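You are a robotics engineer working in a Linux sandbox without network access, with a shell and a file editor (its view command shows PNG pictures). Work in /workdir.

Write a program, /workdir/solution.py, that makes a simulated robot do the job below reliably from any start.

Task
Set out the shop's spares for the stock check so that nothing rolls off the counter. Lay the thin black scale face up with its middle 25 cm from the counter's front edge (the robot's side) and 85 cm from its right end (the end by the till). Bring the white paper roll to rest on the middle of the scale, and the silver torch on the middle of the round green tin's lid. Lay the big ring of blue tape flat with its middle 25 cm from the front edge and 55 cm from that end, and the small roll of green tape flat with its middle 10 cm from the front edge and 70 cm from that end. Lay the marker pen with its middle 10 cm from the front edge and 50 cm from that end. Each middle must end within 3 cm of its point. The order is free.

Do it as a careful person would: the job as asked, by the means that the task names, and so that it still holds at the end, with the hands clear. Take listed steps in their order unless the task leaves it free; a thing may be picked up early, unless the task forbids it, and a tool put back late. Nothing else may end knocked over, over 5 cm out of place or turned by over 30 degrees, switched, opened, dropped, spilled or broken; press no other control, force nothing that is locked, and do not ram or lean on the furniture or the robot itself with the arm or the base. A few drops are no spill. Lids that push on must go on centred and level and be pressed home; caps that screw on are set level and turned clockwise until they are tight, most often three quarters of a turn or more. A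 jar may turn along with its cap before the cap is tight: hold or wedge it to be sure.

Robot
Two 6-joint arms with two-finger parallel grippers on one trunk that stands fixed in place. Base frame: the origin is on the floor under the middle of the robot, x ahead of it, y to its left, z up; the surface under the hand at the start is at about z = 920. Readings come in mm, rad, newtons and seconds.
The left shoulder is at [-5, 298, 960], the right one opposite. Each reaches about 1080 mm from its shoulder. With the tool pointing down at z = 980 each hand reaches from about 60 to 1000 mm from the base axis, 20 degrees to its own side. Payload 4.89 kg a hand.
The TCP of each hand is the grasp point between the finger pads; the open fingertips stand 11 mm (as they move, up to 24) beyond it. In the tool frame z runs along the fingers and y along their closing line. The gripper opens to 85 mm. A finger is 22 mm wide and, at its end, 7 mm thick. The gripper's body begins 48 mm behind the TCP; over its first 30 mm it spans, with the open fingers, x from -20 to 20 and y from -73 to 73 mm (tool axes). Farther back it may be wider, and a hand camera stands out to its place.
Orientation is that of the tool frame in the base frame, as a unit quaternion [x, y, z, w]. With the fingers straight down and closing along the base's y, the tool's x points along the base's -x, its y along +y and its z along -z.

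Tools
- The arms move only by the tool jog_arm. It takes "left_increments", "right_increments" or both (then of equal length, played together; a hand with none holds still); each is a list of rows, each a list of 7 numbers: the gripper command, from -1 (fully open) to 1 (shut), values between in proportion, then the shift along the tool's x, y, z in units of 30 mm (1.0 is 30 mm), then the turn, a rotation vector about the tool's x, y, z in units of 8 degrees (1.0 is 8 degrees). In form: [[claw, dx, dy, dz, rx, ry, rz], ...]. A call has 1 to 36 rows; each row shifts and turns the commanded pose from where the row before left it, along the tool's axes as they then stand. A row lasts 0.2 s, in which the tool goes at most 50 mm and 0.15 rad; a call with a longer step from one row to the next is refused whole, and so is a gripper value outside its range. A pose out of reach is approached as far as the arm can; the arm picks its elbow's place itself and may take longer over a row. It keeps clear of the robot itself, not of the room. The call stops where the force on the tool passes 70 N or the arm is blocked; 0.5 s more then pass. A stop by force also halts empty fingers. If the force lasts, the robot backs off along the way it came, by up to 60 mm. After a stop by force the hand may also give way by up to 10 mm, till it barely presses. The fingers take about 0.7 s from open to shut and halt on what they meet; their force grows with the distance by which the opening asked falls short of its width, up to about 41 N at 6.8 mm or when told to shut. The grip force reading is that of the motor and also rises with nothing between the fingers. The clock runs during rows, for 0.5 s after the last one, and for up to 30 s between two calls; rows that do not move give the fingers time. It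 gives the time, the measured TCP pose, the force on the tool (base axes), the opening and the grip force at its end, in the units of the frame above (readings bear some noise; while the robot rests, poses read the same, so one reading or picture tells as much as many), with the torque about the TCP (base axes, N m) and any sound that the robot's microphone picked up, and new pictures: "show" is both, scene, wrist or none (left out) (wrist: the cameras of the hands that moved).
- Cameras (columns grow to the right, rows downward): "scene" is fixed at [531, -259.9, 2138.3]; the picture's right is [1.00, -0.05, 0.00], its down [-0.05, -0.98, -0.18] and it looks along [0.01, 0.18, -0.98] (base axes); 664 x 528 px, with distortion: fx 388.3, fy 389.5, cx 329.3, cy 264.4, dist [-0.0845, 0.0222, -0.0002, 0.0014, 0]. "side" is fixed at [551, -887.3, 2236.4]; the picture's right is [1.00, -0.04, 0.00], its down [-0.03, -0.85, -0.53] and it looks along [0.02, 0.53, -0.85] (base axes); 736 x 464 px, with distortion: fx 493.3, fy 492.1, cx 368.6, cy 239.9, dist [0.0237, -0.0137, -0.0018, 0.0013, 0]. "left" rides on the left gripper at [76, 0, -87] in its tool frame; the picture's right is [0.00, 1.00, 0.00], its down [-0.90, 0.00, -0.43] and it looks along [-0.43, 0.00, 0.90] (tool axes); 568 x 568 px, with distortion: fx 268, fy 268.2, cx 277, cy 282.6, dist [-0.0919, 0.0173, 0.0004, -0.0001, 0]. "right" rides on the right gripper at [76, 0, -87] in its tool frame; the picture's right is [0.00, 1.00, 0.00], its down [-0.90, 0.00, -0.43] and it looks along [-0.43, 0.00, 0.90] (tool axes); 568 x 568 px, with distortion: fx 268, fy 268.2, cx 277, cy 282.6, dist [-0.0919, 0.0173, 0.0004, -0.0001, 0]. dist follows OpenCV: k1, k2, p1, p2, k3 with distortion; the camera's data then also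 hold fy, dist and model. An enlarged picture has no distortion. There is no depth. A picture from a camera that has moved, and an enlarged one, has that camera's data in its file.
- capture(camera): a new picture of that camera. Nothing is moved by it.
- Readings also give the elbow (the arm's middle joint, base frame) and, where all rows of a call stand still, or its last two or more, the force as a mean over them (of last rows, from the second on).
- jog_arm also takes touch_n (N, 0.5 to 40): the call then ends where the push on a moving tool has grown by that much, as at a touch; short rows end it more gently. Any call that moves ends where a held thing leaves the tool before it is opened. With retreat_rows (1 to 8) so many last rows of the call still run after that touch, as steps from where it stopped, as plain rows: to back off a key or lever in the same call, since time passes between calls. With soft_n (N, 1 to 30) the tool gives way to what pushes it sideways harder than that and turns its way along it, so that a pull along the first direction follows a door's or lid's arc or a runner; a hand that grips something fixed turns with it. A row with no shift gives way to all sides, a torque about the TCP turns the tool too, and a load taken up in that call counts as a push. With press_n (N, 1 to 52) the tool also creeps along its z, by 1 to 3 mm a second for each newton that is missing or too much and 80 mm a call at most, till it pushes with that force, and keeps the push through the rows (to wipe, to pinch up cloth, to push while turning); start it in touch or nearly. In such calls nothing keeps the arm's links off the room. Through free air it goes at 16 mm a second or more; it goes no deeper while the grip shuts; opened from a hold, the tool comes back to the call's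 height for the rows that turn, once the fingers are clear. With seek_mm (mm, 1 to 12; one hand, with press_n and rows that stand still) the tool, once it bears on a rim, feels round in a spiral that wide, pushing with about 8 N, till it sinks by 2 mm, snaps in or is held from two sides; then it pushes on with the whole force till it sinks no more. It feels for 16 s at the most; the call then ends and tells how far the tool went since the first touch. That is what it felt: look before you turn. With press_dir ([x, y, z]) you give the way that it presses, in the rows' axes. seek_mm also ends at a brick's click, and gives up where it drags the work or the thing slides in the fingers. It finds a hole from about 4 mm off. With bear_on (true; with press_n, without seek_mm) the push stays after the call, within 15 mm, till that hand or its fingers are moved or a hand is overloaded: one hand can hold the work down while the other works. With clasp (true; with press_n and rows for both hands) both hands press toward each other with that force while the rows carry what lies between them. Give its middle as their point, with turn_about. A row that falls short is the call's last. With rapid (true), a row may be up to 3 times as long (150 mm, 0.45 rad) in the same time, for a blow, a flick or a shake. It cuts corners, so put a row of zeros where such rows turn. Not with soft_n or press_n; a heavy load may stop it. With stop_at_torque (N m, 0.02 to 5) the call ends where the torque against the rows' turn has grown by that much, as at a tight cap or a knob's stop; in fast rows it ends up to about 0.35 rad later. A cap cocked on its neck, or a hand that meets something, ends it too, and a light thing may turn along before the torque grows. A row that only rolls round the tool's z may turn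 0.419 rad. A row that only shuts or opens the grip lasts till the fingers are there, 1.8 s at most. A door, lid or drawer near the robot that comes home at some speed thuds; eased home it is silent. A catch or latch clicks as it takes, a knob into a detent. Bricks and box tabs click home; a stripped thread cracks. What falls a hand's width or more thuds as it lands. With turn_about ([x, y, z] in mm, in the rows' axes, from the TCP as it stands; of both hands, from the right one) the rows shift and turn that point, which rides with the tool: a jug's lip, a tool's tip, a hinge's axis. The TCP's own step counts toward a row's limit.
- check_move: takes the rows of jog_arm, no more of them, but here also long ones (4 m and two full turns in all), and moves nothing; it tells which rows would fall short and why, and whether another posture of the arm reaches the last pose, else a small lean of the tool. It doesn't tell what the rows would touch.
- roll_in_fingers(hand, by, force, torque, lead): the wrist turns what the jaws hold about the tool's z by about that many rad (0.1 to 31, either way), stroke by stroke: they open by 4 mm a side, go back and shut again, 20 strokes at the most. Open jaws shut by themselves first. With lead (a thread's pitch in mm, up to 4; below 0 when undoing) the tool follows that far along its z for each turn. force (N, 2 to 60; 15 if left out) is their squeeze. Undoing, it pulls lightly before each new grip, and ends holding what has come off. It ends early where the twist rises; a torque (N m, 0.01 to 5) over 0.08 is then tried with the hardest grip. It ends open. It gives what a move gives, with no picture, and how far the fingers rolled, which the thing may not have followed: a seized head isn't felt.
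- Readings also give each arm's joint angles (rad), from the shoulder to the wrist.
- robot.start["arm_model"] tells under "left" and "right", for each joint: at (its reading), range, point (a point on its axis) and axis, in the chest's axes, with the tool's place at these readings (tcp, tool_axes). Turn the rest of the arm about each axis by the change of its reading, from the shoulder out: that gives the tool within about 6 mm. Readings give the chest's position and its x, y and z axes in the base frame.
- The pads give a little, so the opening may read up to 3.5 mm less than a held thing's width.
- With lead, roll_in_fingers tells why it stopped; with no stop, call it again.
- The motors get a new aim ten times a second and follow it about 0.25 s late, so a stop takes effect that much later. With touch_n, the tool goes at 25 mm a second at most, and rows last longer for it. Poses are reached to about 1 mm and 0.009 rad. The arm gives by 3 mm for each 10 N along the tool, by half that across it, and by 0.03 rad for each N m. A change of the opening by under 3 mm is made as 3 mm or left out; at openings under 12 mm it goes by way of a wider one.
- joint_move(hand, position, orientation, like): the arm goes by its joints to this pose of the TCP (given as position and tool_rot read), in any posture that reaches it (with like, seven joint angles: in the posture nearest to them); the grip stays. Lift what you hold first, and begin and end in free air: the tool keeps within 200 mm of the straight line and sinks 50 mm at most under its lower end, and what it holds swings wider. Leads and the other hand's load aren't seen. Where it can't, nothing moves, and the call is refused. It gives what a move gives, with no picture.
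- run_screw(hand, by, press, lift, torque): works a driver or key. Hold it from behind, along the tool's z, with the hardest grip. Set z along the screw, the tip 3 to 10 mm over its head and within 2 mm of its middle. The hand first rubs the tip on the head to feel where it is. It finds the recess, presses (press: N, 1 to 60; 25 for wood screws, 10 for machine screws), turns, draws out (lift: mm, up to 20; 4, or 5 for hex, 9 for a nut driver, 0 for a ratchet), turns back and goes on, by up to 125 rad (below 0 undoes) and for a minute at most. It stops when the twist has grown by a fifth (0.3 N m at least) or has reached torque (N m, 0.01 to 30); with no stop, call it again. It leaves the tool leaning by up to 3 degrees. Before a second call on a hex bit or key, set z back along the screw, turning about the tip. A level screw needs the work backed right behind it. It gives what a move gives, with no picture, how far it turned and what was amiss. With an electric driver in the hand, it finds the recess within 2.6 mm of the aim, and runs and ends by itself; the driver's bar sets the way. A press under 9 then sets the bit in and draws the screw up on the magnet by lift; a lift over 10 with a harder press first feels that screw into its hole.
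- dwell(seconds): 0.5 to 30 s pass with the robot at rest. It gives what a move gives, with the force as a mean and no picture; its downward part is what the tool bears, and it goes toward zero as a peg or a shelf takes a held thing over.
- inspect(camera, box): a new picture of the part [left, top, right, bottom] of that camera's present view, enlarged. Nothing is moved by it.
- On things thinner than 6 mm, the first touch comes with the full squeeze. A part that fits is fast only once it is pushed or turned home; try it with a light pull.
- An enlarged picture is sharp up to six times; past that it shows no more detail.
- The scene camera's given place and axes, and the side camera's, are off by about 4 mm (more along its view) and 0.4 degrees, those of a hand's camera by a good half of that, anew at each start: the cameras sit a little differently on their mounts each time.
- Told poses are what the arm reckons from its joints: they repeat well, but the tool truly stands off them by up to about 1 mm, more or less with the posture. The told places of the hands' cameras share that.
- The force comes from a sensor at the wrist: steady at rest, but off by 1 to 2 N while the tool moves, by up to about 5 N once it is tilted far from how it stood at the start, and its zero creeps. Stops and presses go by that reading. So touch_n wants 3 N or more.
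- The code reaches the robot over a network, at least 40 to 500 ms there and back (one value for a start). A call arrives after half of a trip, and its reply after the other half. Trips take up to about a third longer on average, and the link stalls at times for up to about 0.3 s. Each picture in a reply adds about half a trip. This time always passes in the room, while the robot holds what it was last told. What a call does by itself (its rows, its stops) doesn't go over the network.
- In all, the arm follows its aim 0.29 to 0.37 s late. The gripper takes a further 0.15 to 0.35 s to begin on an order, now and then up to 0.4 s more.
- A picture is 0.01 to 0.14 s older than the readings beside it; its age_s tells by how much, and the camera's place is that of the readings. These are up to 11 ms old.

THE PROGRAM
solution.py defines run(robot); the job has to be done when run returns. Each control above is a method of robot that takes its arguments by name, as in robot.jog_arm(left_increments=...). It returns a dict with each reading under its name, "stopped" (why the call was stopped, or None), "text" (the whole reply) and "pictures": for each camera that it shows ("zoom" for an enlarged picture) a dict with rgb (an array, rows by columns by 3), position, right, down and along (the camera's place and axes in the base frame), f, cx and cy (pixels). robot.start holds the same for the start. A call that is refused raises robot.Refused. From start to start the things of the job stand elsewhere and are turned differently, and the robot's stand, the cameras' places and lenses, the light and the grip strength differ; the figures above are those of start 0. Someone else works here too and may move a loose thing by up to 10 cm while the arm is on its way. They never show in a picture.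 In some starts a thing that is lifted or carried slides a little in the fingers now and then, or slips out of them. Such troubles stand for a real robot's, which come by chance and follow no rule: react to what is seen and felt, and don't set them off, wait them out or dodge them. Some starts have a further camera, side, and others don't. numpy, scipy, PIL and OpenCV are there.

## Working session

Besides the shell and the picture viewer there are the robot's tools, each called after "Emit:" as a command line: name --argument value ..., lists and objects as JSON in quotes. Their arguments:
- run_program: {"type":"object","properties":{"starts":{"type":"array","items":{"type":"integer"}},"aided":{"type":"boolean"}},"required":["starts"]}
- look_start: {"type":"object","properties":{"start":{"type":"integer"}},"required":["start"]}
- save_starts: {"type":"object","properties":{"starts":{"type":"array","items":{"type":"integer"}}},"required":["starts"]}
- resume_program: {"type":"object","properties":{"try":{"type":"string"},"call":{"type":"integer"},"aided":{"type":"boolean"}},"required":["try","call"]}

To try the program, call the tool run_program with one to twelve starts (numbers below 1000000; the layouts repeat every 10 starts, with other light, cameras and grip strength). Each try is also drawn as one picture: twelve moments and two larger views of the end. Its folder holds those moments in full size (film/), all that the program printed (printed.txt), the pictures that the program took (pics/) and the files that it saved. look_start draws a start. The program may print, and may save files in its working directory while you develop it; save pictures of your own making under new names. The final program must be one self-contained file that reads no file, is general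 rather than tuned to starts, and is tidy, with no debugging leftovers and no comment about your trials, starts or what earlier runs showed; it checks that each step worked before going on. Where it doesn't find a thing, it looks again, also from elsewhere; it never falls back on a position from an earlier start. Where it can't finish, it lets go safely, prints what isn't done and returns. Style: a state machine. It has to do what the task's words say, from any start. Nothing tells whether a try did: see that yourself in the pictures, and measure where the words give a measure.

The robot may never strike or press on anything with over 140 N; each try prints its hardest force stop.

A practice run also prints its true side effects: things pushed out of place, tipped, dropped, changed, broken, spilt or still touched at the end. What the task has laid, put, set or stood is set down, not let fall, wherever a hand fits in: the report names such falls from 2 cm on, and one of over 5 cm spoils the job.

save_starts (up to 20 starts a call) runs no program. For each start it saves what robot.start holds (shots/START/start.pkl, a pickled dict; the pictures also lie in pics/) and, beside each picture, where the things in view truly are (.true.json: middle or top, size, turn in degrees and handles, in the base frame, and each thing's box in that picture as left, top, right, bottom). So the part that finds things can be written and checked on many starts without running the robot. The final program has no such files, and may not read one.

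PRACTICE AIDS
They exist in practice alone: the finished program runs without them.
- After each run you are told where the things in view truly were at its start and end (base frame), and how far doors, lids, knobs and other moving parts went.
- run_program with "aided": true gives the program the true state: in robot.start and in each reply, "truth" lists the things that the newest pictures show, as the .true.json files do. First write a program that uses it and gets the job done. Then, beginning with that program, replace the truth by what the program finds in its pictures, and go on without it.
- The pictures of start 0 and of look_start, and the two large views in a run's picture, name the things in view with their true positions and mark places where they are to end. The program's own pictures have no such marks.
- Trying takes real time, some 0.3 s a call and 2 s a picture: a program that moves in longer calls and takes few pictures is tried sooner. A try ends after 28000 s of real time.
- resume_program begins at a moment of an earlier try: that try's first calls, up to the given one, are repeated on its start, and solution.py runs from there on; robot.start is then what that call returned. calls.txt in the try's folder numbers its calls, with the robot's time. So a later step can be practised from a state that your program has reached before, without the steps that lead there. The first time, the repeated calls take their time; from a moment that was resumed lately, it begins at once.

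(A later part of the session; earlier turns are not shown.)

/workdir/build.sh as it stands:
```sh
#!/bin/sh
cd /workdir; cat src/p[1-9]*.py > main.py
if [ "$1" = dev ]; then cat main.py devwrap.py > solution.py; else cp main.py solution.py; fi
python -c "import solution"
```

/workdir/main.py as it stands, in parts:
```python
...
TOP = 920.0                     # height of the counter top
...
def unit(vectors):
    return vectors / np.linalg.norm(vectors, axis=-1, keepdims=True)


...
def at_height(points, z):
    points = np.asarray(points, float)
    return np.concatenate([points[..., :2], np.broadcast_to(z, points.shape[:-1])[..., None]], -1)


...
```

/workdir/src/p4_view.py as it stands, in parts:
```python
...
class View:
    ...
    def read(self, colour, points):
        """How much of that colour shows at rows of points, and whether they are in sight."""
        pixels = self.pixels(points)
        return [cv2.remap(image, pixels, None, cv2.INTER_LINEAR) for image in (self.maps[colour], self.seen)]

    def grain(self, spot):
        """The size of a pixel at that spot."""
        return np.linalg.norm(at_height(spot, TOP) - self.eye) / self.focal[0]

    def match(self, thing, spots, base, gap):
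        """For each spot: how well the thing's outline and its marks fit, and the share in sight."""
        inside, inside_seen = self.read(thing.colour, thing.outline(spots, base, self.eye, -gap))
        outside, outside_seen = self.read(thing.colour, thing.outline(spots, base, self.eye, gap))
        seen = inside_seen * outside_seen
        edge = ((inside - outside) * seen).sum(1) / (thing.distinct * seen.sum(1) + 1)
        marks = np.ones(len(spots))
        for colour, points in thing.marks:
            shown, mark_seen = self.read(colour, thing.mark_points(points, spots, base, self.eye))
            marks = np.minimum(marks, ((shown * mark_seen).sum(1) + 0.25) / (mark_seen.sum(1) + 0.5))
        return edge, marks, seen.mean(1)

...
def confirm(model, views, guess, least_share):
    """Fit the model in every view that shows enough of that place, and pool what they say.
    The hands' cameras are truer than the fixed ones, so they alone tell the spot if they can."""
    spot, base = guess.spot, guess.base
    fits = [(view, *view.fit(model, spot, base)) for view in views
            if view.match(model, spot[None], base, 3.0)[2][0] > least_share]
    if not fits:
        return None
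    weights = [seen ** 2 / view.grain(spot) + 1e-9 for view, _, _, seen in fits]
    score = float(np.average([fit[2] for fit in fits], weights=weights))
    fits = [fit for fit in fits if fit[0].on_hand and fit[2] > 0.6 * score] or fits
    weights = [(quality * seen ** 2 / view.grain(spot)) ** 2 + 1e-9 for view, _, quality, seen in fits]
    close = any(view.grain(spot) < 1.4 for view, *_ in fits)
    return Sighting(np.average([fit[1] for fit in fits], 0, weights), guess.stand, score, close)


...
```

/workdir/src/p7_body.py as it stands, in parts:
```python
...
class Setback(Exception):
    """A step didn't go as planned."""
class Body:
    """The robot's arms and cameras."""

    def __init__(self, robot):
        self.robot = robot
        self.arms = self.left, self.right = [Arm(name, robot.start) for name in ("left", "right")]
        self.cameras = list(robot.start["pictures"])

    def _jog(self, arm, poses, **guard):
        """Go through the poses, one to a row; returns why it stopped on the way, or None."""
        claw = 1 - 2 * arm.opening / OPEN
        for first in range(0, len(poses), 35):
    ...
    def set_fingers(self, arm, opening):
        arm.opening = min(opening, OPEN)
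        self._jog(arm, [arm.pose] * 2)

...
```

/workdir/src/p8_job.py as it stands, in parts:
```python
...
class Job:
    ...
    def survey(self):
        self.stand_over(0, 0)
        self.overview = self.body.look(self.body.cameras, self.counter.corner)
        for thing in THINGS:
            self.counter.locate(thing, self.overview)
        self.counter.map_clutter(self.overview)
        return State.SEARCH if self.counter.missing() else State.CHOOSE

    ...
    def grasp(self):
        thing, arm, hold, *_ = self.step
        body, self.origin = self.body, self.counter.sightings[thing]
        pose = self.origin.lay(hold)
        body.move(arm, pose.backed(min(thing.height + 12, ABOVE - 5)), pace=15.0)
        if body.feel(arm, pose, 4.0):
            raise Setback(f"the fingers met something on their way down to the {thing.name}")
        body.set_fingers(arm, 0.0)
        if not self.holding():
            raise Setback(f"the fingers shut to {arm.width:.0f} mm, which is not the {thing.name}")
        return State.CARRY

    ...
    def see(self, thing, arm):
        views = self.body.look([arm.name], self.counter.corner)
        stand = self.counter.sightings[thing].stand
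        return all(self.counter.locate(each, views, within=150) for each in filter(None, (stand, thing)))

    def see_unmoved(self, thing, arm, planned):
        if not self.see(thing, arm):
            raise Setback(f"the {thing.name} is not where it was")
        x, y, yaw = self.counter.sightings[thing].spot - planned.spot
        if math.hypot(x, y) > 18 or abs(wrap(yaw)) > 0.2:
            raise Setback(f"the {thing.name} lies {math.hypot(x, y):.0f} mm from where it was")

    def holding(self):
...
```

View /workdir/my/a.png

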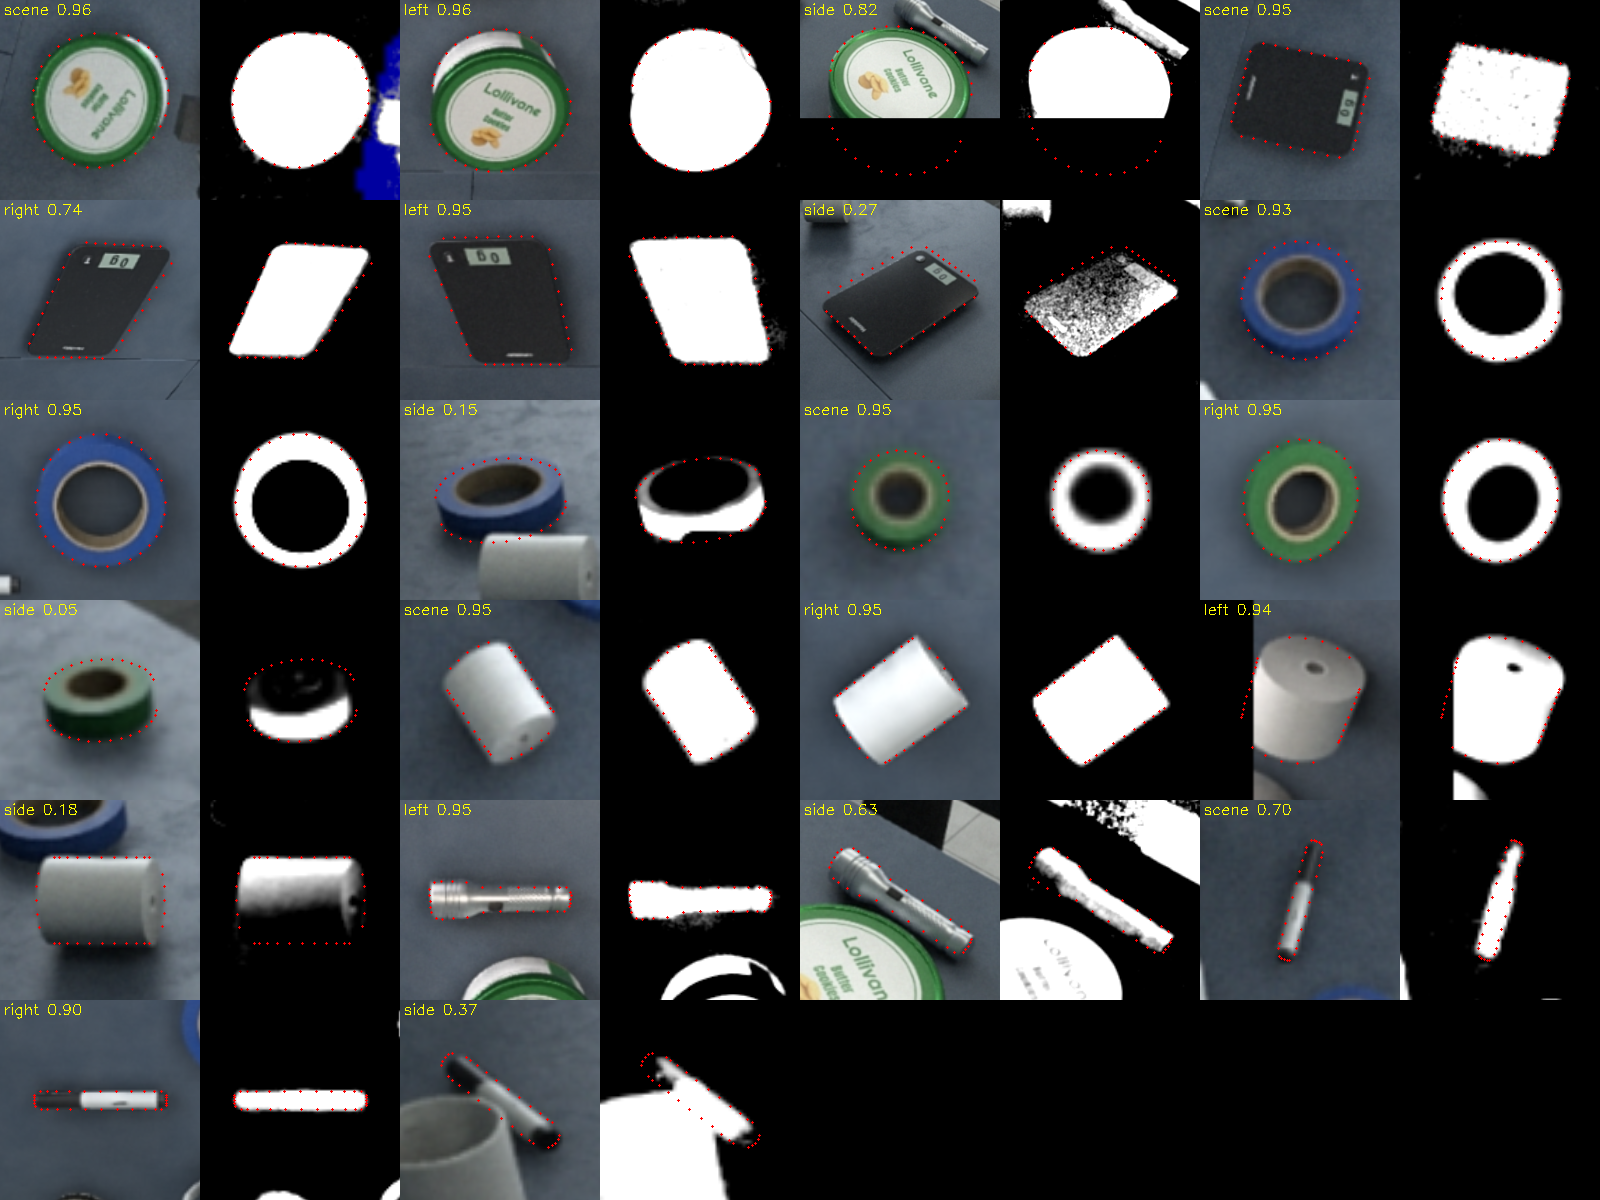

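```bash
cd /workdir && python - <<'E'
p='/workdir/src/p4_view.py'; s=open(p).read()
s=s.replace('''    weights = [seen ** 2 / view.grain(spot) + 1e-9 for view, _, _, seen in fits]
''','''    weights = [seen ** 2 * view.worth(spot) + 1e-9 for view, _, _, seen in fits]
''')
s=s.replace("(quality * seen ** 2 / view.grain(spot)) ** 2 + 1e-9","(quality * seen ** 2 * view.worth(spot)) ** 2 + 1e-9")
s=s.replace('''    def match(self''','''    def worth(self, spot):
        """A near view counts for more than a far one, and a steep one for more than a flat one."""
        return unit(self.eye - at_height(spot, TOP))[2] ** 2 / self.grain(spot)

    def match(self''')
open(p,'w').write(s)
p='/workdir/src/p7_body.py'; s=open(p).read()
s=s.replace('''        self.cameras = list(robot.start["pictures"])
''','').replace('''    """The robot's arms and cameras."""
''','''    """The robot's arms and cameras."""
    CAMERAS = ("scene", "left", "right")
''')
open(p,'w').write(s)
p='/workdir/src/p8_job.py'; s=open(p).read()
s=s.replace("self.body.cameras","Body.CAMERAS")
s=s.replace('''        body.set_fingers(arm, 0.0)
''','''        if self.see(thing, arm):
            self.check_unmoved(thing, self.origin)
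        self.counter.sightings[thing] = self.origin
        body.set_fingers(arm, 0.0)
''')
s=s.replace('''            raise Setback(f"the {thing.name} is not where it was")
        x, y, yaw''','''            raise Setback(f"the {thing.name} is not where it was")
        self.check_unmoved(thing, planned)

    def check_unmoved(self, thing, planned):
        x, y, yaw''')
open(p,'w').write(s)
E
./build.sh dev; cat > summ.py <<'E'
import sys,glob,re
for d in sorted(glob.glob(f'runs/{sys.argv[1]}_*')):
    L=open(d+'/log.txt').read().split('\n'); print(d)
    state=''
    for i,l in enumerate(L):
        if re.match('[A-Z]',l): state=l.strip()
        if '!!' in l or 'Error' in l or ': None' in l or 'thud' in l or 'sound' in l: print('   ',i,state,'|',l.strip()[:170])
        if '~' in l and not state.startswith(('CARRY','SET_DOWN','PUSH')):
            a,b=[eval(x) for x in re.findall(r'\[.*?\]',l)]
            if sum((x-y)**2 for x,y in zip(a,b))>100: print('   ',i,state,'|',l.strip(),'| after',re.sub('touch.*at=','',L[i-1].strip())[:60])
E
```

```text
(no output)
```

Emit:
run_program --starts '[30,31,32,33,34,35,36,37,38,39]' --aided true

```text
start 30: the program ran to its end; ended at 500 s after 256 calls; force stops 0; side effects: none; picture: runs/007_start30/film.png
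truly, at the start (base frame, mm): kitchen scale middle [596.0, 65.0, 929.0], turned -90.0 degrees; packing counter top [840.0, 25.0, 920.0], turned -90.0 degrees; till roll middle [781.0, -73.0, 953.0], turned 145.0 degrees; torch middle [473.0, 270.0, 942.0], turned -90.0 degrees; tin of butter cookies middle [718.0, 376.0, 959.0], turned -41.0 degrees; masking tape middle [643.0, -385.0, 932.0], turned -121.0 degrees; insulating tape middle [525.0, -130.0, 929.0], turned 166.0 degrees; marker pen middle [681.0, -556.0, 929.0], turned -90.0 degrees; kitchen scale tare button middle [510.0, 10.0, 939.0], slid to -0.0 (shut 0.0, open 2.0); stationery drawer middle [542.0, 35.0, 828.0], slid to 0.0 (shut 0.0, open 250.0); cleaning drawer middle [542.0, -420.0, 828.0], slid to 0.0 (shut 0.0, open 250.0); mug middle [830.0, -338.0, 967.0], turned -90.0 degrees
truly, at the end (base frame, mm): kitchen scale middle [595.0, 111.0, 929.0], turned -90.0 degrees; packing counter top [840.0, 25.0, 920.0], turned -90.0 degrees; till roll middle [781.0, -73.0, 953.0], turned 145.0 degrees; torch middle [721.0, 381.0, 1020.0], turned -90.0 degrees; tin of butter cookies middle [718.0, 376.0, 959.0], turned -41.0 degrees; masking tape middle [684.0, -190.0, 932.0], turned -119.0 degrees; insulating tape middle [533.0, -40.0, 929.0], turned 172.0 degrees; marker pen middle [532.0, -238.0, 929.0], turned -90.0 degrees
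truly, parts that move: kitchen scale tare button slides from 0 (shut) to 2 (open) mm: -0 at the start, -0 to -0 on the way, -0 at the end; stationery drawer slides from 0 (shut) to 250 (open) mm: 0 at the start, 0 to 0 on the way, 0 at the end; cleaning drawer slides from 0 (shut) to 250 (open) mm: 0 at the start, 0 to 0 on the way, 0 at the end; spares drawer slides from 0 (shut) to 250 (open) mm: 0 at the start, 0 to 0 on the way, 0 at the end; stapler arm turns from 0 (shut) to 9 (open) degrees: -0 at the start, -0 to -0 on the way, -0 at the end
APPROACH: the scale is not where it was
APPROACH: the scale is not where it was
APPROACH: the scale is not where it was
APPROACH: the scale is not where it was
APPROACH: the scale is not where it was
APPROACH: the scale is not where it was
APPROACH: the scale is not where it was
APPROACH: the scale is not where it was
APPROACH: the scale is not where it was
APPROACH: the scale is not where it was
APPROACH: the scale is not where it was
APPROACH: the scale is not where it was
APPROACH: the scale is not where it was
GRASP: the fingers met something on their way down to the green tape
Not done: the scale is not on its point.
Not done: the paper roll is not on its point.
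steps {'torch': 1, 'scale': 14, 'green tape': 2, 'blue tape': 1, 'marker pen': 1} t 498.0

start 31: the program ran to its end; ended at 602 s after 267 calls; force stops 0; side effects: none; picture: runs/007_start31/film.png
truly, at the start (base frame, mm): kitchen scale middle [588.0, -46.0, 929.0], turned -90.0 degrees; packing counter top [840.0, -25.0, 920.0], turned -90.0 degrees; till roll middle [664.0, -234.0, 953.0], turned 106.0 degrees; torch middle [484.0, 173.0, 942.0], turned -90.0 degrees; tin of butter cookies middle [760.0, 607.0, 959.0], turned 101.0 degrees; masking tape middle [569.0, -444.0, 932.0], turned 6.0 degrees; insulating tape middle [546.0, -273.0, 929.0], turned -9.0 degrees; marker pen middle [507.0, -698.0, 929.0], turned -90.0 degrees; kitchen scale tare button middle [502.0, -101.0, 939.0], slid to -0.0 (shut 0.0, open 2.0); stationery drawer middle [542.0, -15.0, 828.0], slid to 0.0 (shut 0.0, open 250.0)
truly, at the end (base frame, mm): kitchen scale middle [588.0, 63.0, 929.0], turned -90.0 degrees; packing counter top [840.0, -25.0, 920.0], turned -90.0 degrees; till roll middle [664.0, -234.0, 953.0], turned 106.0 degrees; torch middle [761.0, 614.0, 1020.0], turned -90.0 degrees; tin of butter cookies middle [760.0, 607.0, 959.0], turned 101.0 degrees; masking tape middle [692.0, -387.0, 932.0], turned 20.0 degrees; insulating tape middle [532.0, -87.0, 929.0], turned 21.0 degrees; marker pen middle [530.0, -289.0, 929.0], turned -90.0 degrees
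truly, parts that move: kitchen scale tare button slides from 0 (shut) to 2 (open) mm: -0 at the start, -0 to -0 on the way, -0 at the end; stationery drawer slides from 0 (shut) to 250 (open) mm: 0 at the start, 0 to 0 on the way, 0 at the end; cleaning drawer slides from 0 (shut) to 250 (open) mm: 0 at the start, 0 to 0 on the way, 0 at the end; spares drawer slides from 0 (shut) to 250 (open) mm: 0 at the start, 0 to 0 on the way, 0 at the end; stapler arm turns from 0 (shut) to 9 (open) degrees: -0 at the start, -0 to -0 on the way, -0 at the end
APPROACH: the scale is not where it was
APPROACH: the scale is not where it was
APPROACH: the scale is not where it was
APPROACH: the scale is not where it was
APPROACH: the scale is not where it was
APPROACH: the scale is not where it was
APPROACH: the scale is not where it was
APPROACH: the scale is not where it was
APPROACH: the scale is not where it was
APPROACH: the scale is not where it was
APPROACH: the scale is not where it was
APPROACH: the scale is not where it was
APPROACH: the scale is not where it was
Not done: the scale is not on its point.
Not done: the paper roll is not on its point.
Not done: the blue tape is not on its point.
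steps {'torch': 1, 'scale': 14, 'green tape': 1, 'marker pen': 1, 'blue tape': 2} t 599.8

start 32: the program ran to its end; ended at 455 s after 259 calls; force stops 0; side effects: none; picture: runs/007_start32/film.png
truly, at the start (base frame, mm): kitchen scale middle [589.0, 198.0, 929.0], turned -90.0 degrees; packing counter top [890.0, -25.0, 920.0], turned -90.0 degrees; till roll middle [712.0, -154.0, 953.0], turned -91.0 degrees; torch middle [528.0, 493.0, 942.0], turned -90.0 degrees; tin of butter cookies middle [781.0, 580.0, 959.0], turned -97.0 degrees; masking tape middle [682.0, -490.0, 932.0], turned 131.0 degrees; insulating tape middle [587.0, -252.0, 929.0], turned -167.0 degrees; marker pen middle [715.0, -662.0, 929.0], turned -90.0 degrees; kitchen scale tare button middle [503.0, 143.0, 939.0], slid to -0.0 (shut 0.0, open 2.0); cleaning drawer middle [592.0, -470.0, 828.0], slid to 0.0 (shut 0.0, open 250.0); mug middle [880.0, -388.0, 967.0], turned -90.0 degrees; stationery drawer middle [592.0, -15.0, 828.0], slid to 0.0 (shut 0.0, open 250.0); flask cup middle [950.0, -580.0, 1152.0], turned -70.0 degrees; vacuum flask middle [950.0, -580.0, 1046.0], turned -70.0 degrees
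truly, at the end (base frame, mm): kitchen scale middle [589.0, 198.0, 929.0], turned -90.0 degrees; packing counter top [890.0, -25.0, 920.0], turned -90.0 degrees; till roll middle [712.0, -154.0, 953.0], turned -91.0 degrees; torch middle [781.0, 585.0, 1020.0], turned -90.0 degrees; tin of butter cookies middle [781.0, 580.0, 959.0], turned -97.0 degrees; masking tape middle [740.0, -385.0, 932.0], turned 129.0 degrees; insulating tape middle [583.0, -84.0, 929.0], turned -167.0 degrees; marker pen middle [579.0, -288.0, 929.0], turned -89.0 degrees
truly, parts that move: kitchen scale tare button slides from 0 (shut) to 2 (open) mm: -0 at the start, -0 to -0 on the way, -0 at the end; cleaning drawer slides from 0 (shut) to 250 (open) mm: 0 at the start, 0 to 0 on the way, 0 at the end; stationery drawer slides from 0 (shut) to 250 (open) mm: 0 at the start, 0 to 0 on the way, 0 at the end; spares drawer slides from 0 (shut) to 250 (open) mm: 0 at the start, 0 to 0 on the way, 0 at the end; till one key slides from 0 (shut) to 2 (open) mm: -0 at the start, -0 to -0 on the way, -0 at the end; stapler arm turns from 0 (shut) to 9 (open) degrees: -0 at the start, -0 to -0 on the way, -0 at the end
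APPROACH: the scale is not where it was
APPROACH: the scale is not where it was
APPROACH: the scale is not where it was
APPROACH: the scale is not where it was
APPROACH: the scale is not where it was
APPROACH: the scale is not where it was
APPROACH: the scale is not where it was
APPROACH: the scale is not where it was
APPROACH: the scale is not where it was
APPROACH: the scale is not where it was
APPROACH: the scale is not where it was
APPROACH: the scale is not where it was
APPROACH: the scale is not where it was
APPROACH: the scale is not where it was
Not done: the scale is not on its point.
Not done: the paper roll is not on its point.
Not done: the blue tape is not on its point.
steps {'torch': 1, 'scale': 14, 'green tape': 1, 'marker pen': 1, 'blue tape': 2} t 454.5

start 33: the program ran to its end; ended at 520 s after 237 calls; force stops 0; side effects: none; picture: runs/007_start33/film.png
truly, at the start (base frame, mm): kitchen scale middle [704.0, 193.0, 929.0], turned -90.0 degrees; packing counter top [890.0, -25.0, 920.0], turned -90.0 degrees; till roll middle [838.0, -181.0, 953.0], turned 108.0 degrees; torch middle [543.0, 171.0, 942.0], turned -90.0 degrees; tin of butter cookies middle [751.0, 620.0, 959.0], turned 89.0 degrees; masking tape middle [693.0, -304.0, 932.0], turned 32.0 degrees; insulating tape middle [570.0, -199.0, 929.0], turned 85.0 degrees; marker pen middle [515.0, -462.0, 929.0], turned -90.0 degrees; kitchen scale tare button middle [618.0, 138.0, 939.0], slid to -0.0 (shut 0.0, open 2.0); stationery drawer middle [592.0, -15.0, 828.0], slid to 0.0 (shut 0.0, open 250.0); cleaning drawer middle [592.0, -470.0, 828.0], slid to 0.0 (shut 0.0, open 250.0)
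truly, at the end (base frame, mm): kitchen scale middle [704.0, 193.0, 929.0], turned -90.0 degrees; packing counter top [890.0, -25.0, 920.0], turned -90.0 degrees; till roll middle [838.0, -181.0, 953.0], turned 108.0 degrees; torch middle [751.0, 623.0, 1020.0], turned -90.0 degrees; tin of butter cookies middle [751.0, 620.0, 959.0], turned 89.0 degrees; masking tape middle [730.0, -238.0, 932.0], turned 31.0 degrees; insulating tape middle [582.0, -88.0, 929.0], turned 85.0 degrees; marker pen middle [579.0, -290.0, 929.0], turned -91.0 degrees
truly, parts that move: kitchen scale tare button slides from 0 (shut) to 2 (open) mm: -0 at the start, -0 to -0 on the way, -0 at the end; stationery drawer slides from 0 (shut) to 250 (open) mm: 0 at the start, 0 to 0 on the way, 0 at the end; cleaning drawer slides from 0 (shut) to 250 (open) mm: 0 at the start, 0 to 0 on the way, 0 at the end; spares drawer slides from 0 (shut) to 250 (open) mm: 0 at the start, 0 to 0 on the way, 0 at the end; stapler arm turns from 0 (shut) to 9 (open) degrees: -0 at the start, -0 to -0 on the way, -0 at the end
APPROACH: the scale is not where it was
APPROACH: the scale is not where it was
APPROACH: the scale is not where it was
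APPROACH: the scale is not where it was
APPROACH: the scale is not where it was
APPROACH: the scale is not where it was
APPROACH: the scale is not where it was
APPROACH: the scale is not where it was
APPROACH: the scale is not where it was
APPROACH: the scale is not where it was
APPROACH: the scale is not where it was
APPROACH: the scale is not where it was
APPROACH: the scale is not where it was
APPROACH: the scale is not where it was
Not done: the scale is not on its point.
Not done: the paper roll is not on its point.
steps {'torch': 1, 'scale': 14, 'green tape': 1, 'blue tape': 1, 'marker pen': 1} t 517.4

start 34: the program ran to its end; ended at 251 s after 153 calls; force stops 1, the hardest at 86 N; side effects: none; picture: runs/007_start34/film.png
truly, at the start (base frame, mm): kitchen scale middle [806.0, 46.0, 929.0], turned -90.0 degrees; packing counter top [890.0, -75.0, 920.0], turned -90.0 degrees; till roll middle [756.0, -261.0, 953.0], turned 134.0 degrees; torch middle [606.0, 345.0, 942.0], turned -90.0 degrees; tin of butter cookies middle [776.0, 386.0, 959.0], turned 63.0 degrees; masking tape middle [696.0, -430.0, 932.0], turned -95.0 degrees; insulating tape middle [573.0, -293.0, 929.0], turned -70.0 degrees; marker pen middle [781.0, -579.0, 929.0], turned -90.0 degrees; kitchen scale tare button middle [720.0, -9.0, 939.0], slid to -0.0 (shut 0.0, open 2.0); stationery drawer middle [592.0, -65.0, 828.0], slid to 0.0 (shut 0.0, open 250.0)
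truly, at the end (base frame, mm): kitchen scale middle [734.0, 12.0, 929.0], turned -90.0 degrees; packing counter top [890.0, -75.0, 920.0], turned -90.0 degrees; till roll middle [734.0, 12.0, 971.0], turned 135.0 degrees; torch middle [775.0, 388.0, 1020.0], turned -119.0 degrees; tin of butter cookies middle [773.0, 385.0, 959.0], turned 62.0 degrees; masking tape middle [731.0, -290.0, 932.0], turned -95.0 degrees; insulating tape middle [581.0, -139.0, 929.0], turned -71.0 degrees; marker pen middle [578.0, -342.0, 929.0], turned -90.0 degrees
truly, parts that move: kitchen scale tare button slides from 0 (shut) to 2 (open) mm: -0 at the start, -0 to -0 on the way, -0 at the end; stationery drawer slides from 0 (shut) to 250 (open) mm: 0 at the start, 0 to 0 on the way, 0 at the end; cleaning drawer slides from 0 (shut) to 250 (open) mm: 0 at the start, 0 to 0 on the way, 0 at the end; spares drawer slides from 0 (shut) to 250 (open) mm: 0 at the start, 0 to 0 on the way, 0 at the end; stapler arm turns from 0 (shut) to 9 (open) degrees: -0 at the start, -0 to -0 on the way, -0 at the end
CARRY: the tin is not where it was
CARRY: stopped in row 5 (left hand): the force on the tool passed its limit at 86 N (the readings are from after the stop); the commanded pose is now the measured one
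Done: all six things were seen on their points.
steps {'torch': 1, 'scale': 2, 'paper roll': 1, 'green tape': 1, 'blue tape': 1, 'marker pen': 1} t 250.7

start 35: the program ran to its end; ended at 404 s after 256 calls; force stops 0; side effects: none; picture: runs/007_start35/film.png
truly, at the start (base frame, mm): kitchen scale middle [630.0, 52.0, 929.0], turned -90.0 degrees; packing counter top [890.0, 25.0, 920.0], turned -90.0 degrees; till roll middle [833.0, -115.0, 953.0], turned -92.0 degrees; torch middle [670.0, 416.0, 942.0], turned -90.0 degrees; tin of butter cookies middle [851.0, 546.0, 959.0], turned 70.0 degrees; masking tape middle [688.0, -444.0, 932.0], turned -125.0 degrees; insulating tape middle [574.0, -193.0, 929.0], turned -162.0 degrees; marker pen middle [577.0, -412.0, 929.0], turned -90.0 degrees; kitchen scale tare button middle [544.0, -3.0, 939.0], slid to -0.0 (shut 0.0, open 2.0)
truly, at the end (base frame, mm): kitchen scale middle [631.0, 108.0, 929.0], turned -91.0 degrees; packing counter top [890.0, 25.0, 920.0], turned -90.0 degrees; till roll middle [833.0, -115.0, 953.0], turned -92.0 degrees; torch middle [851.0, 549.0, 1020.0], turned -90.0 degrees; tin of butter cookies middle [851.0, 546.0, 959.0], turned 70.0 degrees; masking tape middle [732.0, -192.0, 932.0], turned -111.0 degrees; insulating tape middle [581.0, -41.0, 929.0], turned -148.0 degrees; marker pen middle [580.0, -242.0, 929.0], turned -91.0 degrees
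truly, parts that move: kitchen scale tare button slides from 0 (shut) to 2 (open) mm: -0 at the start, -0 to -0 on the way, -0 at the end; cleaning drawer slides from 0 (shut) to 250 (open) mm: 0 at the start, 0 to 0 on the way, 0 at the end; spares drawer slides from 0 (shut) to 250 (open) mm: 0 at the start, 0 to 0 on the way, 0 at the end; stationery drawer slides from 0 (shut) to 250 (open) mm: 0 at the start, 0 to 0 on the way, 0 at the end
APPROACH: the scale is not where it was
APPROACH: the scale is not where it was
APPROACH: the scale is not where it was
APPROACH: the scale is not where it was
APPROACH: the scale is not where it was
APPROACH: the scale is not where it was
APPROACH: the scale is not where it was
APPROACH: the scale is not where it was
APPROACH: the scale is not where it was
APPROACH: the scale is not where it was
APPROACH: the scale is not where it was
Not done: the scale is not on its point.
Not done: the paper roll is not on its point.
steps {'torch': 1, 'scale': 14, 'green tape': 1, 'blue tape': 1, 'marker pen': 1} t 403.3

start 36: the program ran to its end; ended at 478 s after 285 calls; force stops 0; side effects: none; picture: runs/007_start36/film.png
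truly, at the start (base frame, mm): kitchen scale middle [643.0, -235.0, 929.0], turned -90.0 degrees; packing counter top [890.0, -75.0, 920.0], turned -90.0 degrees; till roll middle [830.0, -241.0, 953.0], turned -8.0 degrees; torch middle [548.0, 249.0, 942.0], turned -90.0 degrees; tin of butter cookies middle [762.0, 310.0, 959.0], turned 162.0 degrees; masking tape middle [671.0, -546.0, 932.0], turned 92.0 degrees; insulating tape middle [549.0, -375.0, 929.0], turned -13.0 degrees; marker pen middle [773.0, -488.0, 929.0], turned -90.0 degrees; kitchen scale tare button middle [557.0, -290.0, 939.0], slid to -0.0 (shut 0.0, open 2.0); stationery drawer middle [592.0, -65.0, 828.0], slid to 0.0 (shut 0.0, open 250.0)
truly, at the end (base frame, mm): kitchen scale middle [732.0, 11.0, 929.0], turned -91.0 degrees; packing counter top [890.0, -75.0, 920.0], turned -90.0 degrees; till roll middle [738.0, 14.0, 971.0], turned 21.0 degrees; torch middle [762.0, 309.0, 1020.0], turned -90.0 degrees; tin of butter cookies middle [762.0, 310.0, 959.0], turned 162.0 degrees; masking tape middle [731.0, -287.0, 932.0], turned 87.0 degrees; insulating tape middle [584.0, -137.0, 929.0], turned -11.0 degrees; marker pen middle [579.0, -337.0, 929.0], turned -90.0 degrees
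truly, parts that move: kitchen scale tare button slides from 0 (shut) to 2 (open) mm: -0 at the start, -0 to -0 on the way, -0 at the end; stationery drawer slides from 0 (shut) to 250 (open) mm: 0 at the start, 0 to 0 on the way, 0 at the end; cleaning drawer slides from 0 (shut) to 250 (open) mm: 0 at the start, 0 to 0 on the way, 0 at the end; spares drawer slides from 0 (shut) to 250 (open) mm: 0 at the start, 0 to 0 on the way, 0 at the end; stapler arm turns from 0 (shut) to 9 (open) degrees: -0 at the start, -0 to -0 on the way, -0 at the end
APPROACH: the scale is not where it was
APPROACH: the scale is not where it was
APPROACH: the scale is not where it was
APPROACH: the scale is not where it was
APPROACH: the scale is not where it was
APPROACH: the scale is not where it was
APPROACH: the scale is not where it was
APPROACH: the scale is not where it was
APPROACH: the scale is not where it was
APPROACH: the scale is not where it was
CARRY: stopped in row 8 (right hand): the held thing left the tool; the commanded pose is now the measured one
CARRY: stopped in row 9 (right hand): the held thing left the tool; the commanded pose is now the measured one
Done: all six things were seen on their points.
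steps {'torch': 1, 'scale': 12, 'paper roll': 1, 'green tape': 2, 'blue tape': 2, 'marker pen': 1} t 477.2

start 37: the program ran to its end; ended at 381 s after 244 calls; force stops 0; side effects: none; picture: runs/007_start37/film.png
truly, at the start (base frame, mm): kitchen scale middle [682.0, -54.0, 929.0], turned -90.0 degrees; packing counter top [890.0, -25.0, 920.0], turned -90.0 degrees; till roll middle [877.0, -144.0, 953.0], turned -18.0 degrees; torch middle [647.0, 361.0, 942.0], turned -90.0 degrees; tin of butter cookies middle [824.0, 436.0, 959.0], turned -176.0 degrees; masking tape middle [689.0, -362.0, 932.0], turned 174.0 degrees; insulating tape middle [570.0, -212.0, 929.0], turned -19.0 degrees; marker pen middle [576.0, -452.0, 929.0], turned -90.0 degrees; kitchen scale tare button middle [596.0, -109.0, 939.0], slid to -0.0 (shut 0.0, open 2.0); stationery drawer middle [592.0, -15.0, 828.0], slid to 0.0 (shut 0.0, open 250.0); cleaning drawer middle [592.0, -470.0, 828.0], slid to 0.0 (shut 0.0, open 250.0); spares drawer middle [592.0, 440.0, 828.0], slid to 0.0 (shut 0.0, open 250.0)
truly, at the end (base frame, mm): kitchen scale middle [684.0, 61.0, 929.0], turned -91.0 degrees; packing counter top [890.0, -25.0, 920.0], turned -90.0 degrees; till roll middle [877.0, -144.0, 953.0], turned -18.0 degrees; torch middle [824.0, 442.0, 1020.0], turned -90.0 degrees; tin of butter cookies middle [824.0, 436.0, 959.0], turned -176.0 degrees; masking tape middle [732.0, -237.0, 932.0], turned 170.0 degrees; insulating tape middle [587.0, -84.0, 929.0], turned -20.0 degrees; marker pen middle [580.0, -289.0, 929.0], turned -91.0 degrees
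truly, parts that move: kitchen scale tare button slides from 0 (shut) to 2 (open) mm: -0 at the start, -0 to -0 on the way, -0 at the end; stationery drawer slides from 0 (shut) to 250 (open) mm: 0 at the start, 0 to 0 on the way, 0 at the end; cleaning drawer slides from 0 (shut) to 250 (open) mm: 0 at the start, 0 to 0 on the way, 0 at the end; spares drawer slides from 0 (shut) to 250 (open) mm: 0 at the start, 0 to 0 on the way, 0 at the end; stapler arm turns from 0 (shut) to 9 (open) degrees: -0 at the start, -0 to -0 on the way, -0 at the end
APPROACH: the scale is not where it was
APPROACH: the scale is not where it was
APPROACH: the scale is not where it was
APPROACH: the scale is not where it was
APPROACH: the scale is not where it was
APPROACH: the scale is not where it was
APPROACH: the scale is not where it was
APPROACH: the scale is not where it was
APPROACH: the scale is not where it was
APPROACH: the scale is not where it was
APPROACH: the scale is not where it was
APPROACH: the scale is not where it was
APPROACH: the scale is not where it was
Not done: the scale is not on its point.
Not done: the paper roll is not on its point.
steps {'torch': 1, 'scale': 14, 'green tape': 1, 'blue tape': 1, 'marker pen': 1} t 380.7

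start 38: the program ran to its end; ended at 472 s after 266 calls; force stops 0; side effects: none; picture: runs/007_start38/film.png
truly, at the start (base frame, mm): kitchen scale middle [552.0, -131.0, 929.0], turned -90.0 degrees; packing counter top [840.0, -25.0, 920.0], turned -90.0 degrees; till roll middle [750.0, -203.0, 953.0], turned 93.0 degrees; torch middle [559.0, 307.0, 942.0], turned -90.0 degrees; tin of butter cookies middle [773.0, 315.0, 959.0], turned 92.0 degrees; masking tape middle [664.0, -423.0, 932.0], turned 161.0 degrees; insulating tape middle [547.0, -297.0, 929.0], turned -8.0 degrees; marker pen middle [590.0, -664.0, 929.0], turned -90.0 degrees; kitchen scale tare button middle [466.0, -186.0, 939.0], slid to -0.0 (shut 0.0, open 2.0); cleaning drawer middle [542.0, -470.0, 828.0], slid to 0.0 (shut 0.0, open 250.0); stationery drawer middle [542.0, -15.0, 828.0], slid to 0.0 (shut 0.0, open 250.0); mug middle [830.0, -388.0, 967.0], turned -90.0 degrees
truly, at the end (base frame, mm): kitchen scale middle [552.0, 63.0, 929.0], turned -90.0 degrees; packing counter top [840.0, -25.0, 920.0], turned -90.0 degrees; till roll middle [750.0, -203.0, 953.0], turned 93.0 degrees; torch middle [772.0, 319.0, 1020.0], turned -90.0 degrees; tin of butter cookies middle [773.0, 315.0, 959.0], turned 92.0 degrees; masking tape middle [690.0, -386.0, 932.0], turned 159.0 degrees; insulating tape middle [532.0, -85.0, 929.0], turned 9.0 degrees; marker pen middle [529.0, -289.0, 929.0], turned -90.0 degrees
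truly, parts that move: kitchen scale tare button slides from 0 (shut) to 2 (open) mm: -0 at the start, -0 to -0 on the way, -0 at the end; cleaning drawer slides from 0 (shut) to 250 (open) mm: 0 at the start, 0 to 0 on the way, 0 at the end; stationery drawer slides from 0 (shut) to 250 (open) mm: 0 at the start, 0 to 0 on the way, 0 at the end; spares drawer slides from 0 (shut) to 250 (open) mm: 0 at the start, 0 to 0 on the way, 0 at the end; stapler arm turns from 0 (shut) to 9 (open) degrees: -0 at the start, -0 to -0 on the way, -0 at the end
APPROACH: the scale is not where it was
APPROACH: the scale is not where it was
APPROACH: the scale is not where it was
APPROACH: the scale is not where it was
APPROACH: the scale is not where it was
APPROACH: the scale is not where it was
APPROACH: the scale is not where it was
APPROACH: the scale is not where it was
APPROACH: the scale is not where it was
APPROACH: the scale is not where it was
APPROACH: the scale is not where it was
APPROACH: the scale is not where it was
APPROACH: the scale is not where it was
Not done: the scale is not on its point.
Not done: the paper roll is not on its point.
Not done: the blue tape is not on its point.
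steps {'torch': 1, 'scale': 14, 'green tape': 1, 'marker pen': 1, 'blue tape': 2} t 470.7

start 39: the program ran to its end; ended at 598 s after 262 calls; force stops 0; side effects: none; picture: runs/007_start39/film.png
truly, at the start (base frame, mm): kitchen scale middle [762.0, -66.0, 929.0], turned -90.0 degrees; packing counter top [940.0, -25.0, 920.0], turned -90.0 degrees; till roll middle [936.0, -212.0, 953.0], turned -142.0 degrees; torch middle [580.0, 504.0, 942.0], turned -90.0 degrees; tin of butter cookies middle [877.0, 565.0, 959.0], turned -4.0 degrees; masking tape middle [733.0, -548.0, 932.0], turned 117.0 degrees; insulating tape middle [655.0, -303.0, 929.0], turned 87.0 degrees; marker pen middle [569.0, -676.0, 929.0], turned -90.0 degrees; kitchen scale tare button middle [676.0, -121.0, 939.0], slid to -0.0 (shut 0.0, open 2.0); cleaning drawer middle [642.0, -470.0, 828.0], slid to 0.0 (shut 0.0, open 250.0); mug middle [930.0, -388.0, 967.0], turned -90.0 degrees
truly, at the end (base frame, mm): kitchen scale middle [764.0, 62.0, 929.0], turned -91.0 degrees; packing counter top [940.0, -25.0, 920.0], turned -90.0 degrees; till roll middle [936.0, -212.0, 953.0], turned -142.0 degrees; torch middle [879.0, 567.0, 1020.0], turned -150.0 degrees; tin of butter cookies middle [877.0, 565.0, 959.0], turned -4.0 degrees; masking tape middle [778.0, -238.0, 932.0], turned 115.0 degrees; insulating tape middle [630.0, -88.0, 929.0], turned 87.0 degrees; marker pen middle [628.0, -292.0, 929.0], turned -91.0 degrees
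truly, parts that move: kitchen scale tare button slides from 0 (shut) to 2 (open) mm: -0 at the start, -0 to -0 on the way, -0 at the end; cleaning drawer slides from 0 (shut) to 250 (open) mm: 0 at the start, 0 to 0 on the way, 0 at the end; spares drawer slides from 0 (shut) to 250 (open) mm: 0 at the start, 0 to 0 on the way, 0 at the end; stationery drawer slides from 0 (shut) to 250 (open) mm: 0 at the start, 0 to 0 on the way, 0 at the end
APPROACH: the scale is not where it was
APPROACH: the scale is not where it was
APPROACH: the scale is not where it was
APPROACH: the scale is not where it was
APPROACH: the scale is not where it was
APPROACH: the scale is not where it was
APPROACH: the scale is not where it was
APPROACH: the scale is not where it was
APPROACH: the scale is not where it was
APPROACH: the scale is not where it was
Not done: the scale is not on its point.
Not done: the paper roll is not on its point.
steps {'torch': 1, 'scale': 14, 'green tape': 1, 'blue tape': 1, 'marker pen': 1} t 595.2
```

```bash
cd /workdir && python summ.py 007 | grep -v "APPROACH scale | \(scale: None\|!! Setback('the scale is not\)" | cut -c1-220; grep -A14 "^CARRY torch" runs/007_start34/log.txt | head -40 | cut -c1-200; grep -B3 -A3 "held thing left" runs/007_start36/log.txt | cut -c1-200 | grep -v "!!"
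```

```text
runs/007_start30
    402 GRASP green tape | ~ insulating tape [525.0, -130.0, 929.0] -> [486.0, -185.0, 929.0] yaw 171.0 tilt 0 | after #187 t=368.3 left rows=4 [526.1, -134.3, 973.1] w=85.2 F=[-0
    404 GRASP green tape | !! Setback('the fingers met something on their way down to the green tape')
runs/007_start31
runs/007_start32
runs/007_start33
    477 GRASP marker pen | marker pen: None None 0.1s
runs/007_start34
    38 CARRY torch | tin: None None 0.0s
    39 CARRY torch | !! Setback('the tin is not where it was')
    45 CARRY torch | !! Setback('stopped in row 5 (left hand): the force on the tool passed its limit at 86 N (the readings are from after the stop); the commanded pose is now the measured on
runs/007_start35
    496 GRASP marker pen | marker pen: None None 0.1s
runs/007_start36
    416 CARRY green tape | !! Setback('stopped in row 8 (right hand): the held thing left the tool; the commanded pose is now the measured one')
    488 CARRY blue tape | !! Setback('stopped in row 9 (right hand): the held thing left the tool; the commanded pose is now the measured one')
runs/007_start37
    485 GRASP marker pen | marker pen: None None 0.1s
runs/007_start38
runs/007_start39
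    503 GRASP marker pen | marker pen: None None 0.1s
CARRY torch
    #21 t=41.8 left rows=15 touch=None at=[761.8, 369.4, 1043.7] w=29.7 F=[-1.0, 1.9, -3.6] 
        ~ torch [605.0, 345.0, 942.0] -> [772.0, 386.0, 1036.0] yaw -120.0 tilt 1
    #24 look 6 ['scene', 'left', 'right']
      tin: None None 0.0s
  !! Setback('the tin is not where it was')
RECOVER torch
CARRY torch
    #25 t=44.2 left rows=14 touch=None at=[764.9, 371.0, 1023.8] w=29.7 F=[1.7, 2.8, 0.6] stopped in row 5 (left hand): the force on the tool passed its limit at 86 N (the readings are 
        ~ torch [772.0, 386.0, 1037.0] -> [776.0, 388.0, 1020.0] yaw -119.0 tilt 1
        ~ tin of butter cookies [776.0, 386.0, 959.0] -> [773.0, 385.0, 959.0] yaw 62.0 tilt 0
  !! Setback('stopped in row 5 (left hand): the force on the tool passed its limit at 86 N (the readings are from after the stop); the commanded pose is now the measured one')
RECOVER torch
    #26 t=45.3 left rows=36 touch=3.0 at=[764.4, 370.8, 1023.8] w=29.7 F=[-1.3, 2.2, -0.2] stopped in row 2 (left hand): the force on the tool changed by as much as was asked; the comman
    #27 t=47.0 left rows=3 touch=None at=[764.2, 370.4, 1023.9] w=34.8 F=[-1.3, 1.8, -1.8] 
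    #28 t=48.8 left rows=3 touch=None at=[764.2, 370.4, 1023.9] w=55.9 F=[-1.2, 1.6, -1.8] 
    #29 t=50.9 left rows=7 touch=None at=[748.5, 344.8, 1087.1] w=55.9 F=[-0.8, 1.5, -1.7] 
    #30 t=52.3 left rows=3 touch=None at=[748.6, 344.7, 1119.9] w=55.9 F=[-0.7, 1.8, -1.8] 
SURVEY 
    #31 t=55.4 left rows=12 touch=None at=[580.5, 312.0, 1380.3] w=55.9 F=[0.2, 1.5, -0.3] 
    #34 look 7 ['scene', 'left', 'right']
      tin: [767.51, 384.24, 0.0] on None score 0.85 close False err [-5.5, -0.8] 0.0s
      green tape: [543.42, -374.5, 0.0] on None score 1.10 close True err [-5.6, 0.5] 0.0s
    #201 t=343.2 right rows=3 touch=None at=[545.9, -374.6, 941.3] w=60.3 F=[-0.7, 0.6, 0.3] 
CARRY green tape
    #202 t=345.8 right rows=16 touch=None at=[563.4, -259.2, 962.8] w=0.0 F=[-0.5, 1.2, 5.2] stopped in row 8 (right hand): the held thing left the tool; the commanded pose is now the meas
        ~ insulating tape [549.0, -375.0, 930.0] -> [563.0, -282.0, 929.0] yaw -11.0 tilt 0
RECOVER green tape
    #203 t=348.3 right rows=9 touch=None at=[563.4, -259.9, 1117.3] w=0.0 F=[-0.3, 0.1, -0.7] 
SURVEY 
--
    #237 t=399.8 right rows=3 touch=None at=[668.2, -497.5, 947.5] w=19.5 F=[0.0, 0.8, 0.0] 
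        ~ masking tape [671.0, -546.0, 932.0] -> [668.0, -544.0, 933.0] yaw 90.0 tilt 0
CARRY blue tape
    #238 t=402.1 right rows=19 touch=None at=[696.0, -381.8, 977.7] w=0.0 F=[-0.1, -0.2, -0.4] stopped in row 9 (right hand): the held thing left the tool; the commanded pose is now the meas
        ~ masking tape [668.0, -544.0, 933.0] -> [688.0, -466.0, 932.0] yaw 90.0 tilt 0
RECOVER blue tape
    #239 t=404.7 right rows=9 touch=None at=[695.8, -381.4, 1120.1] w=0.0 F=[0.0, 0.8, 0.2] 
SURVEY 
```

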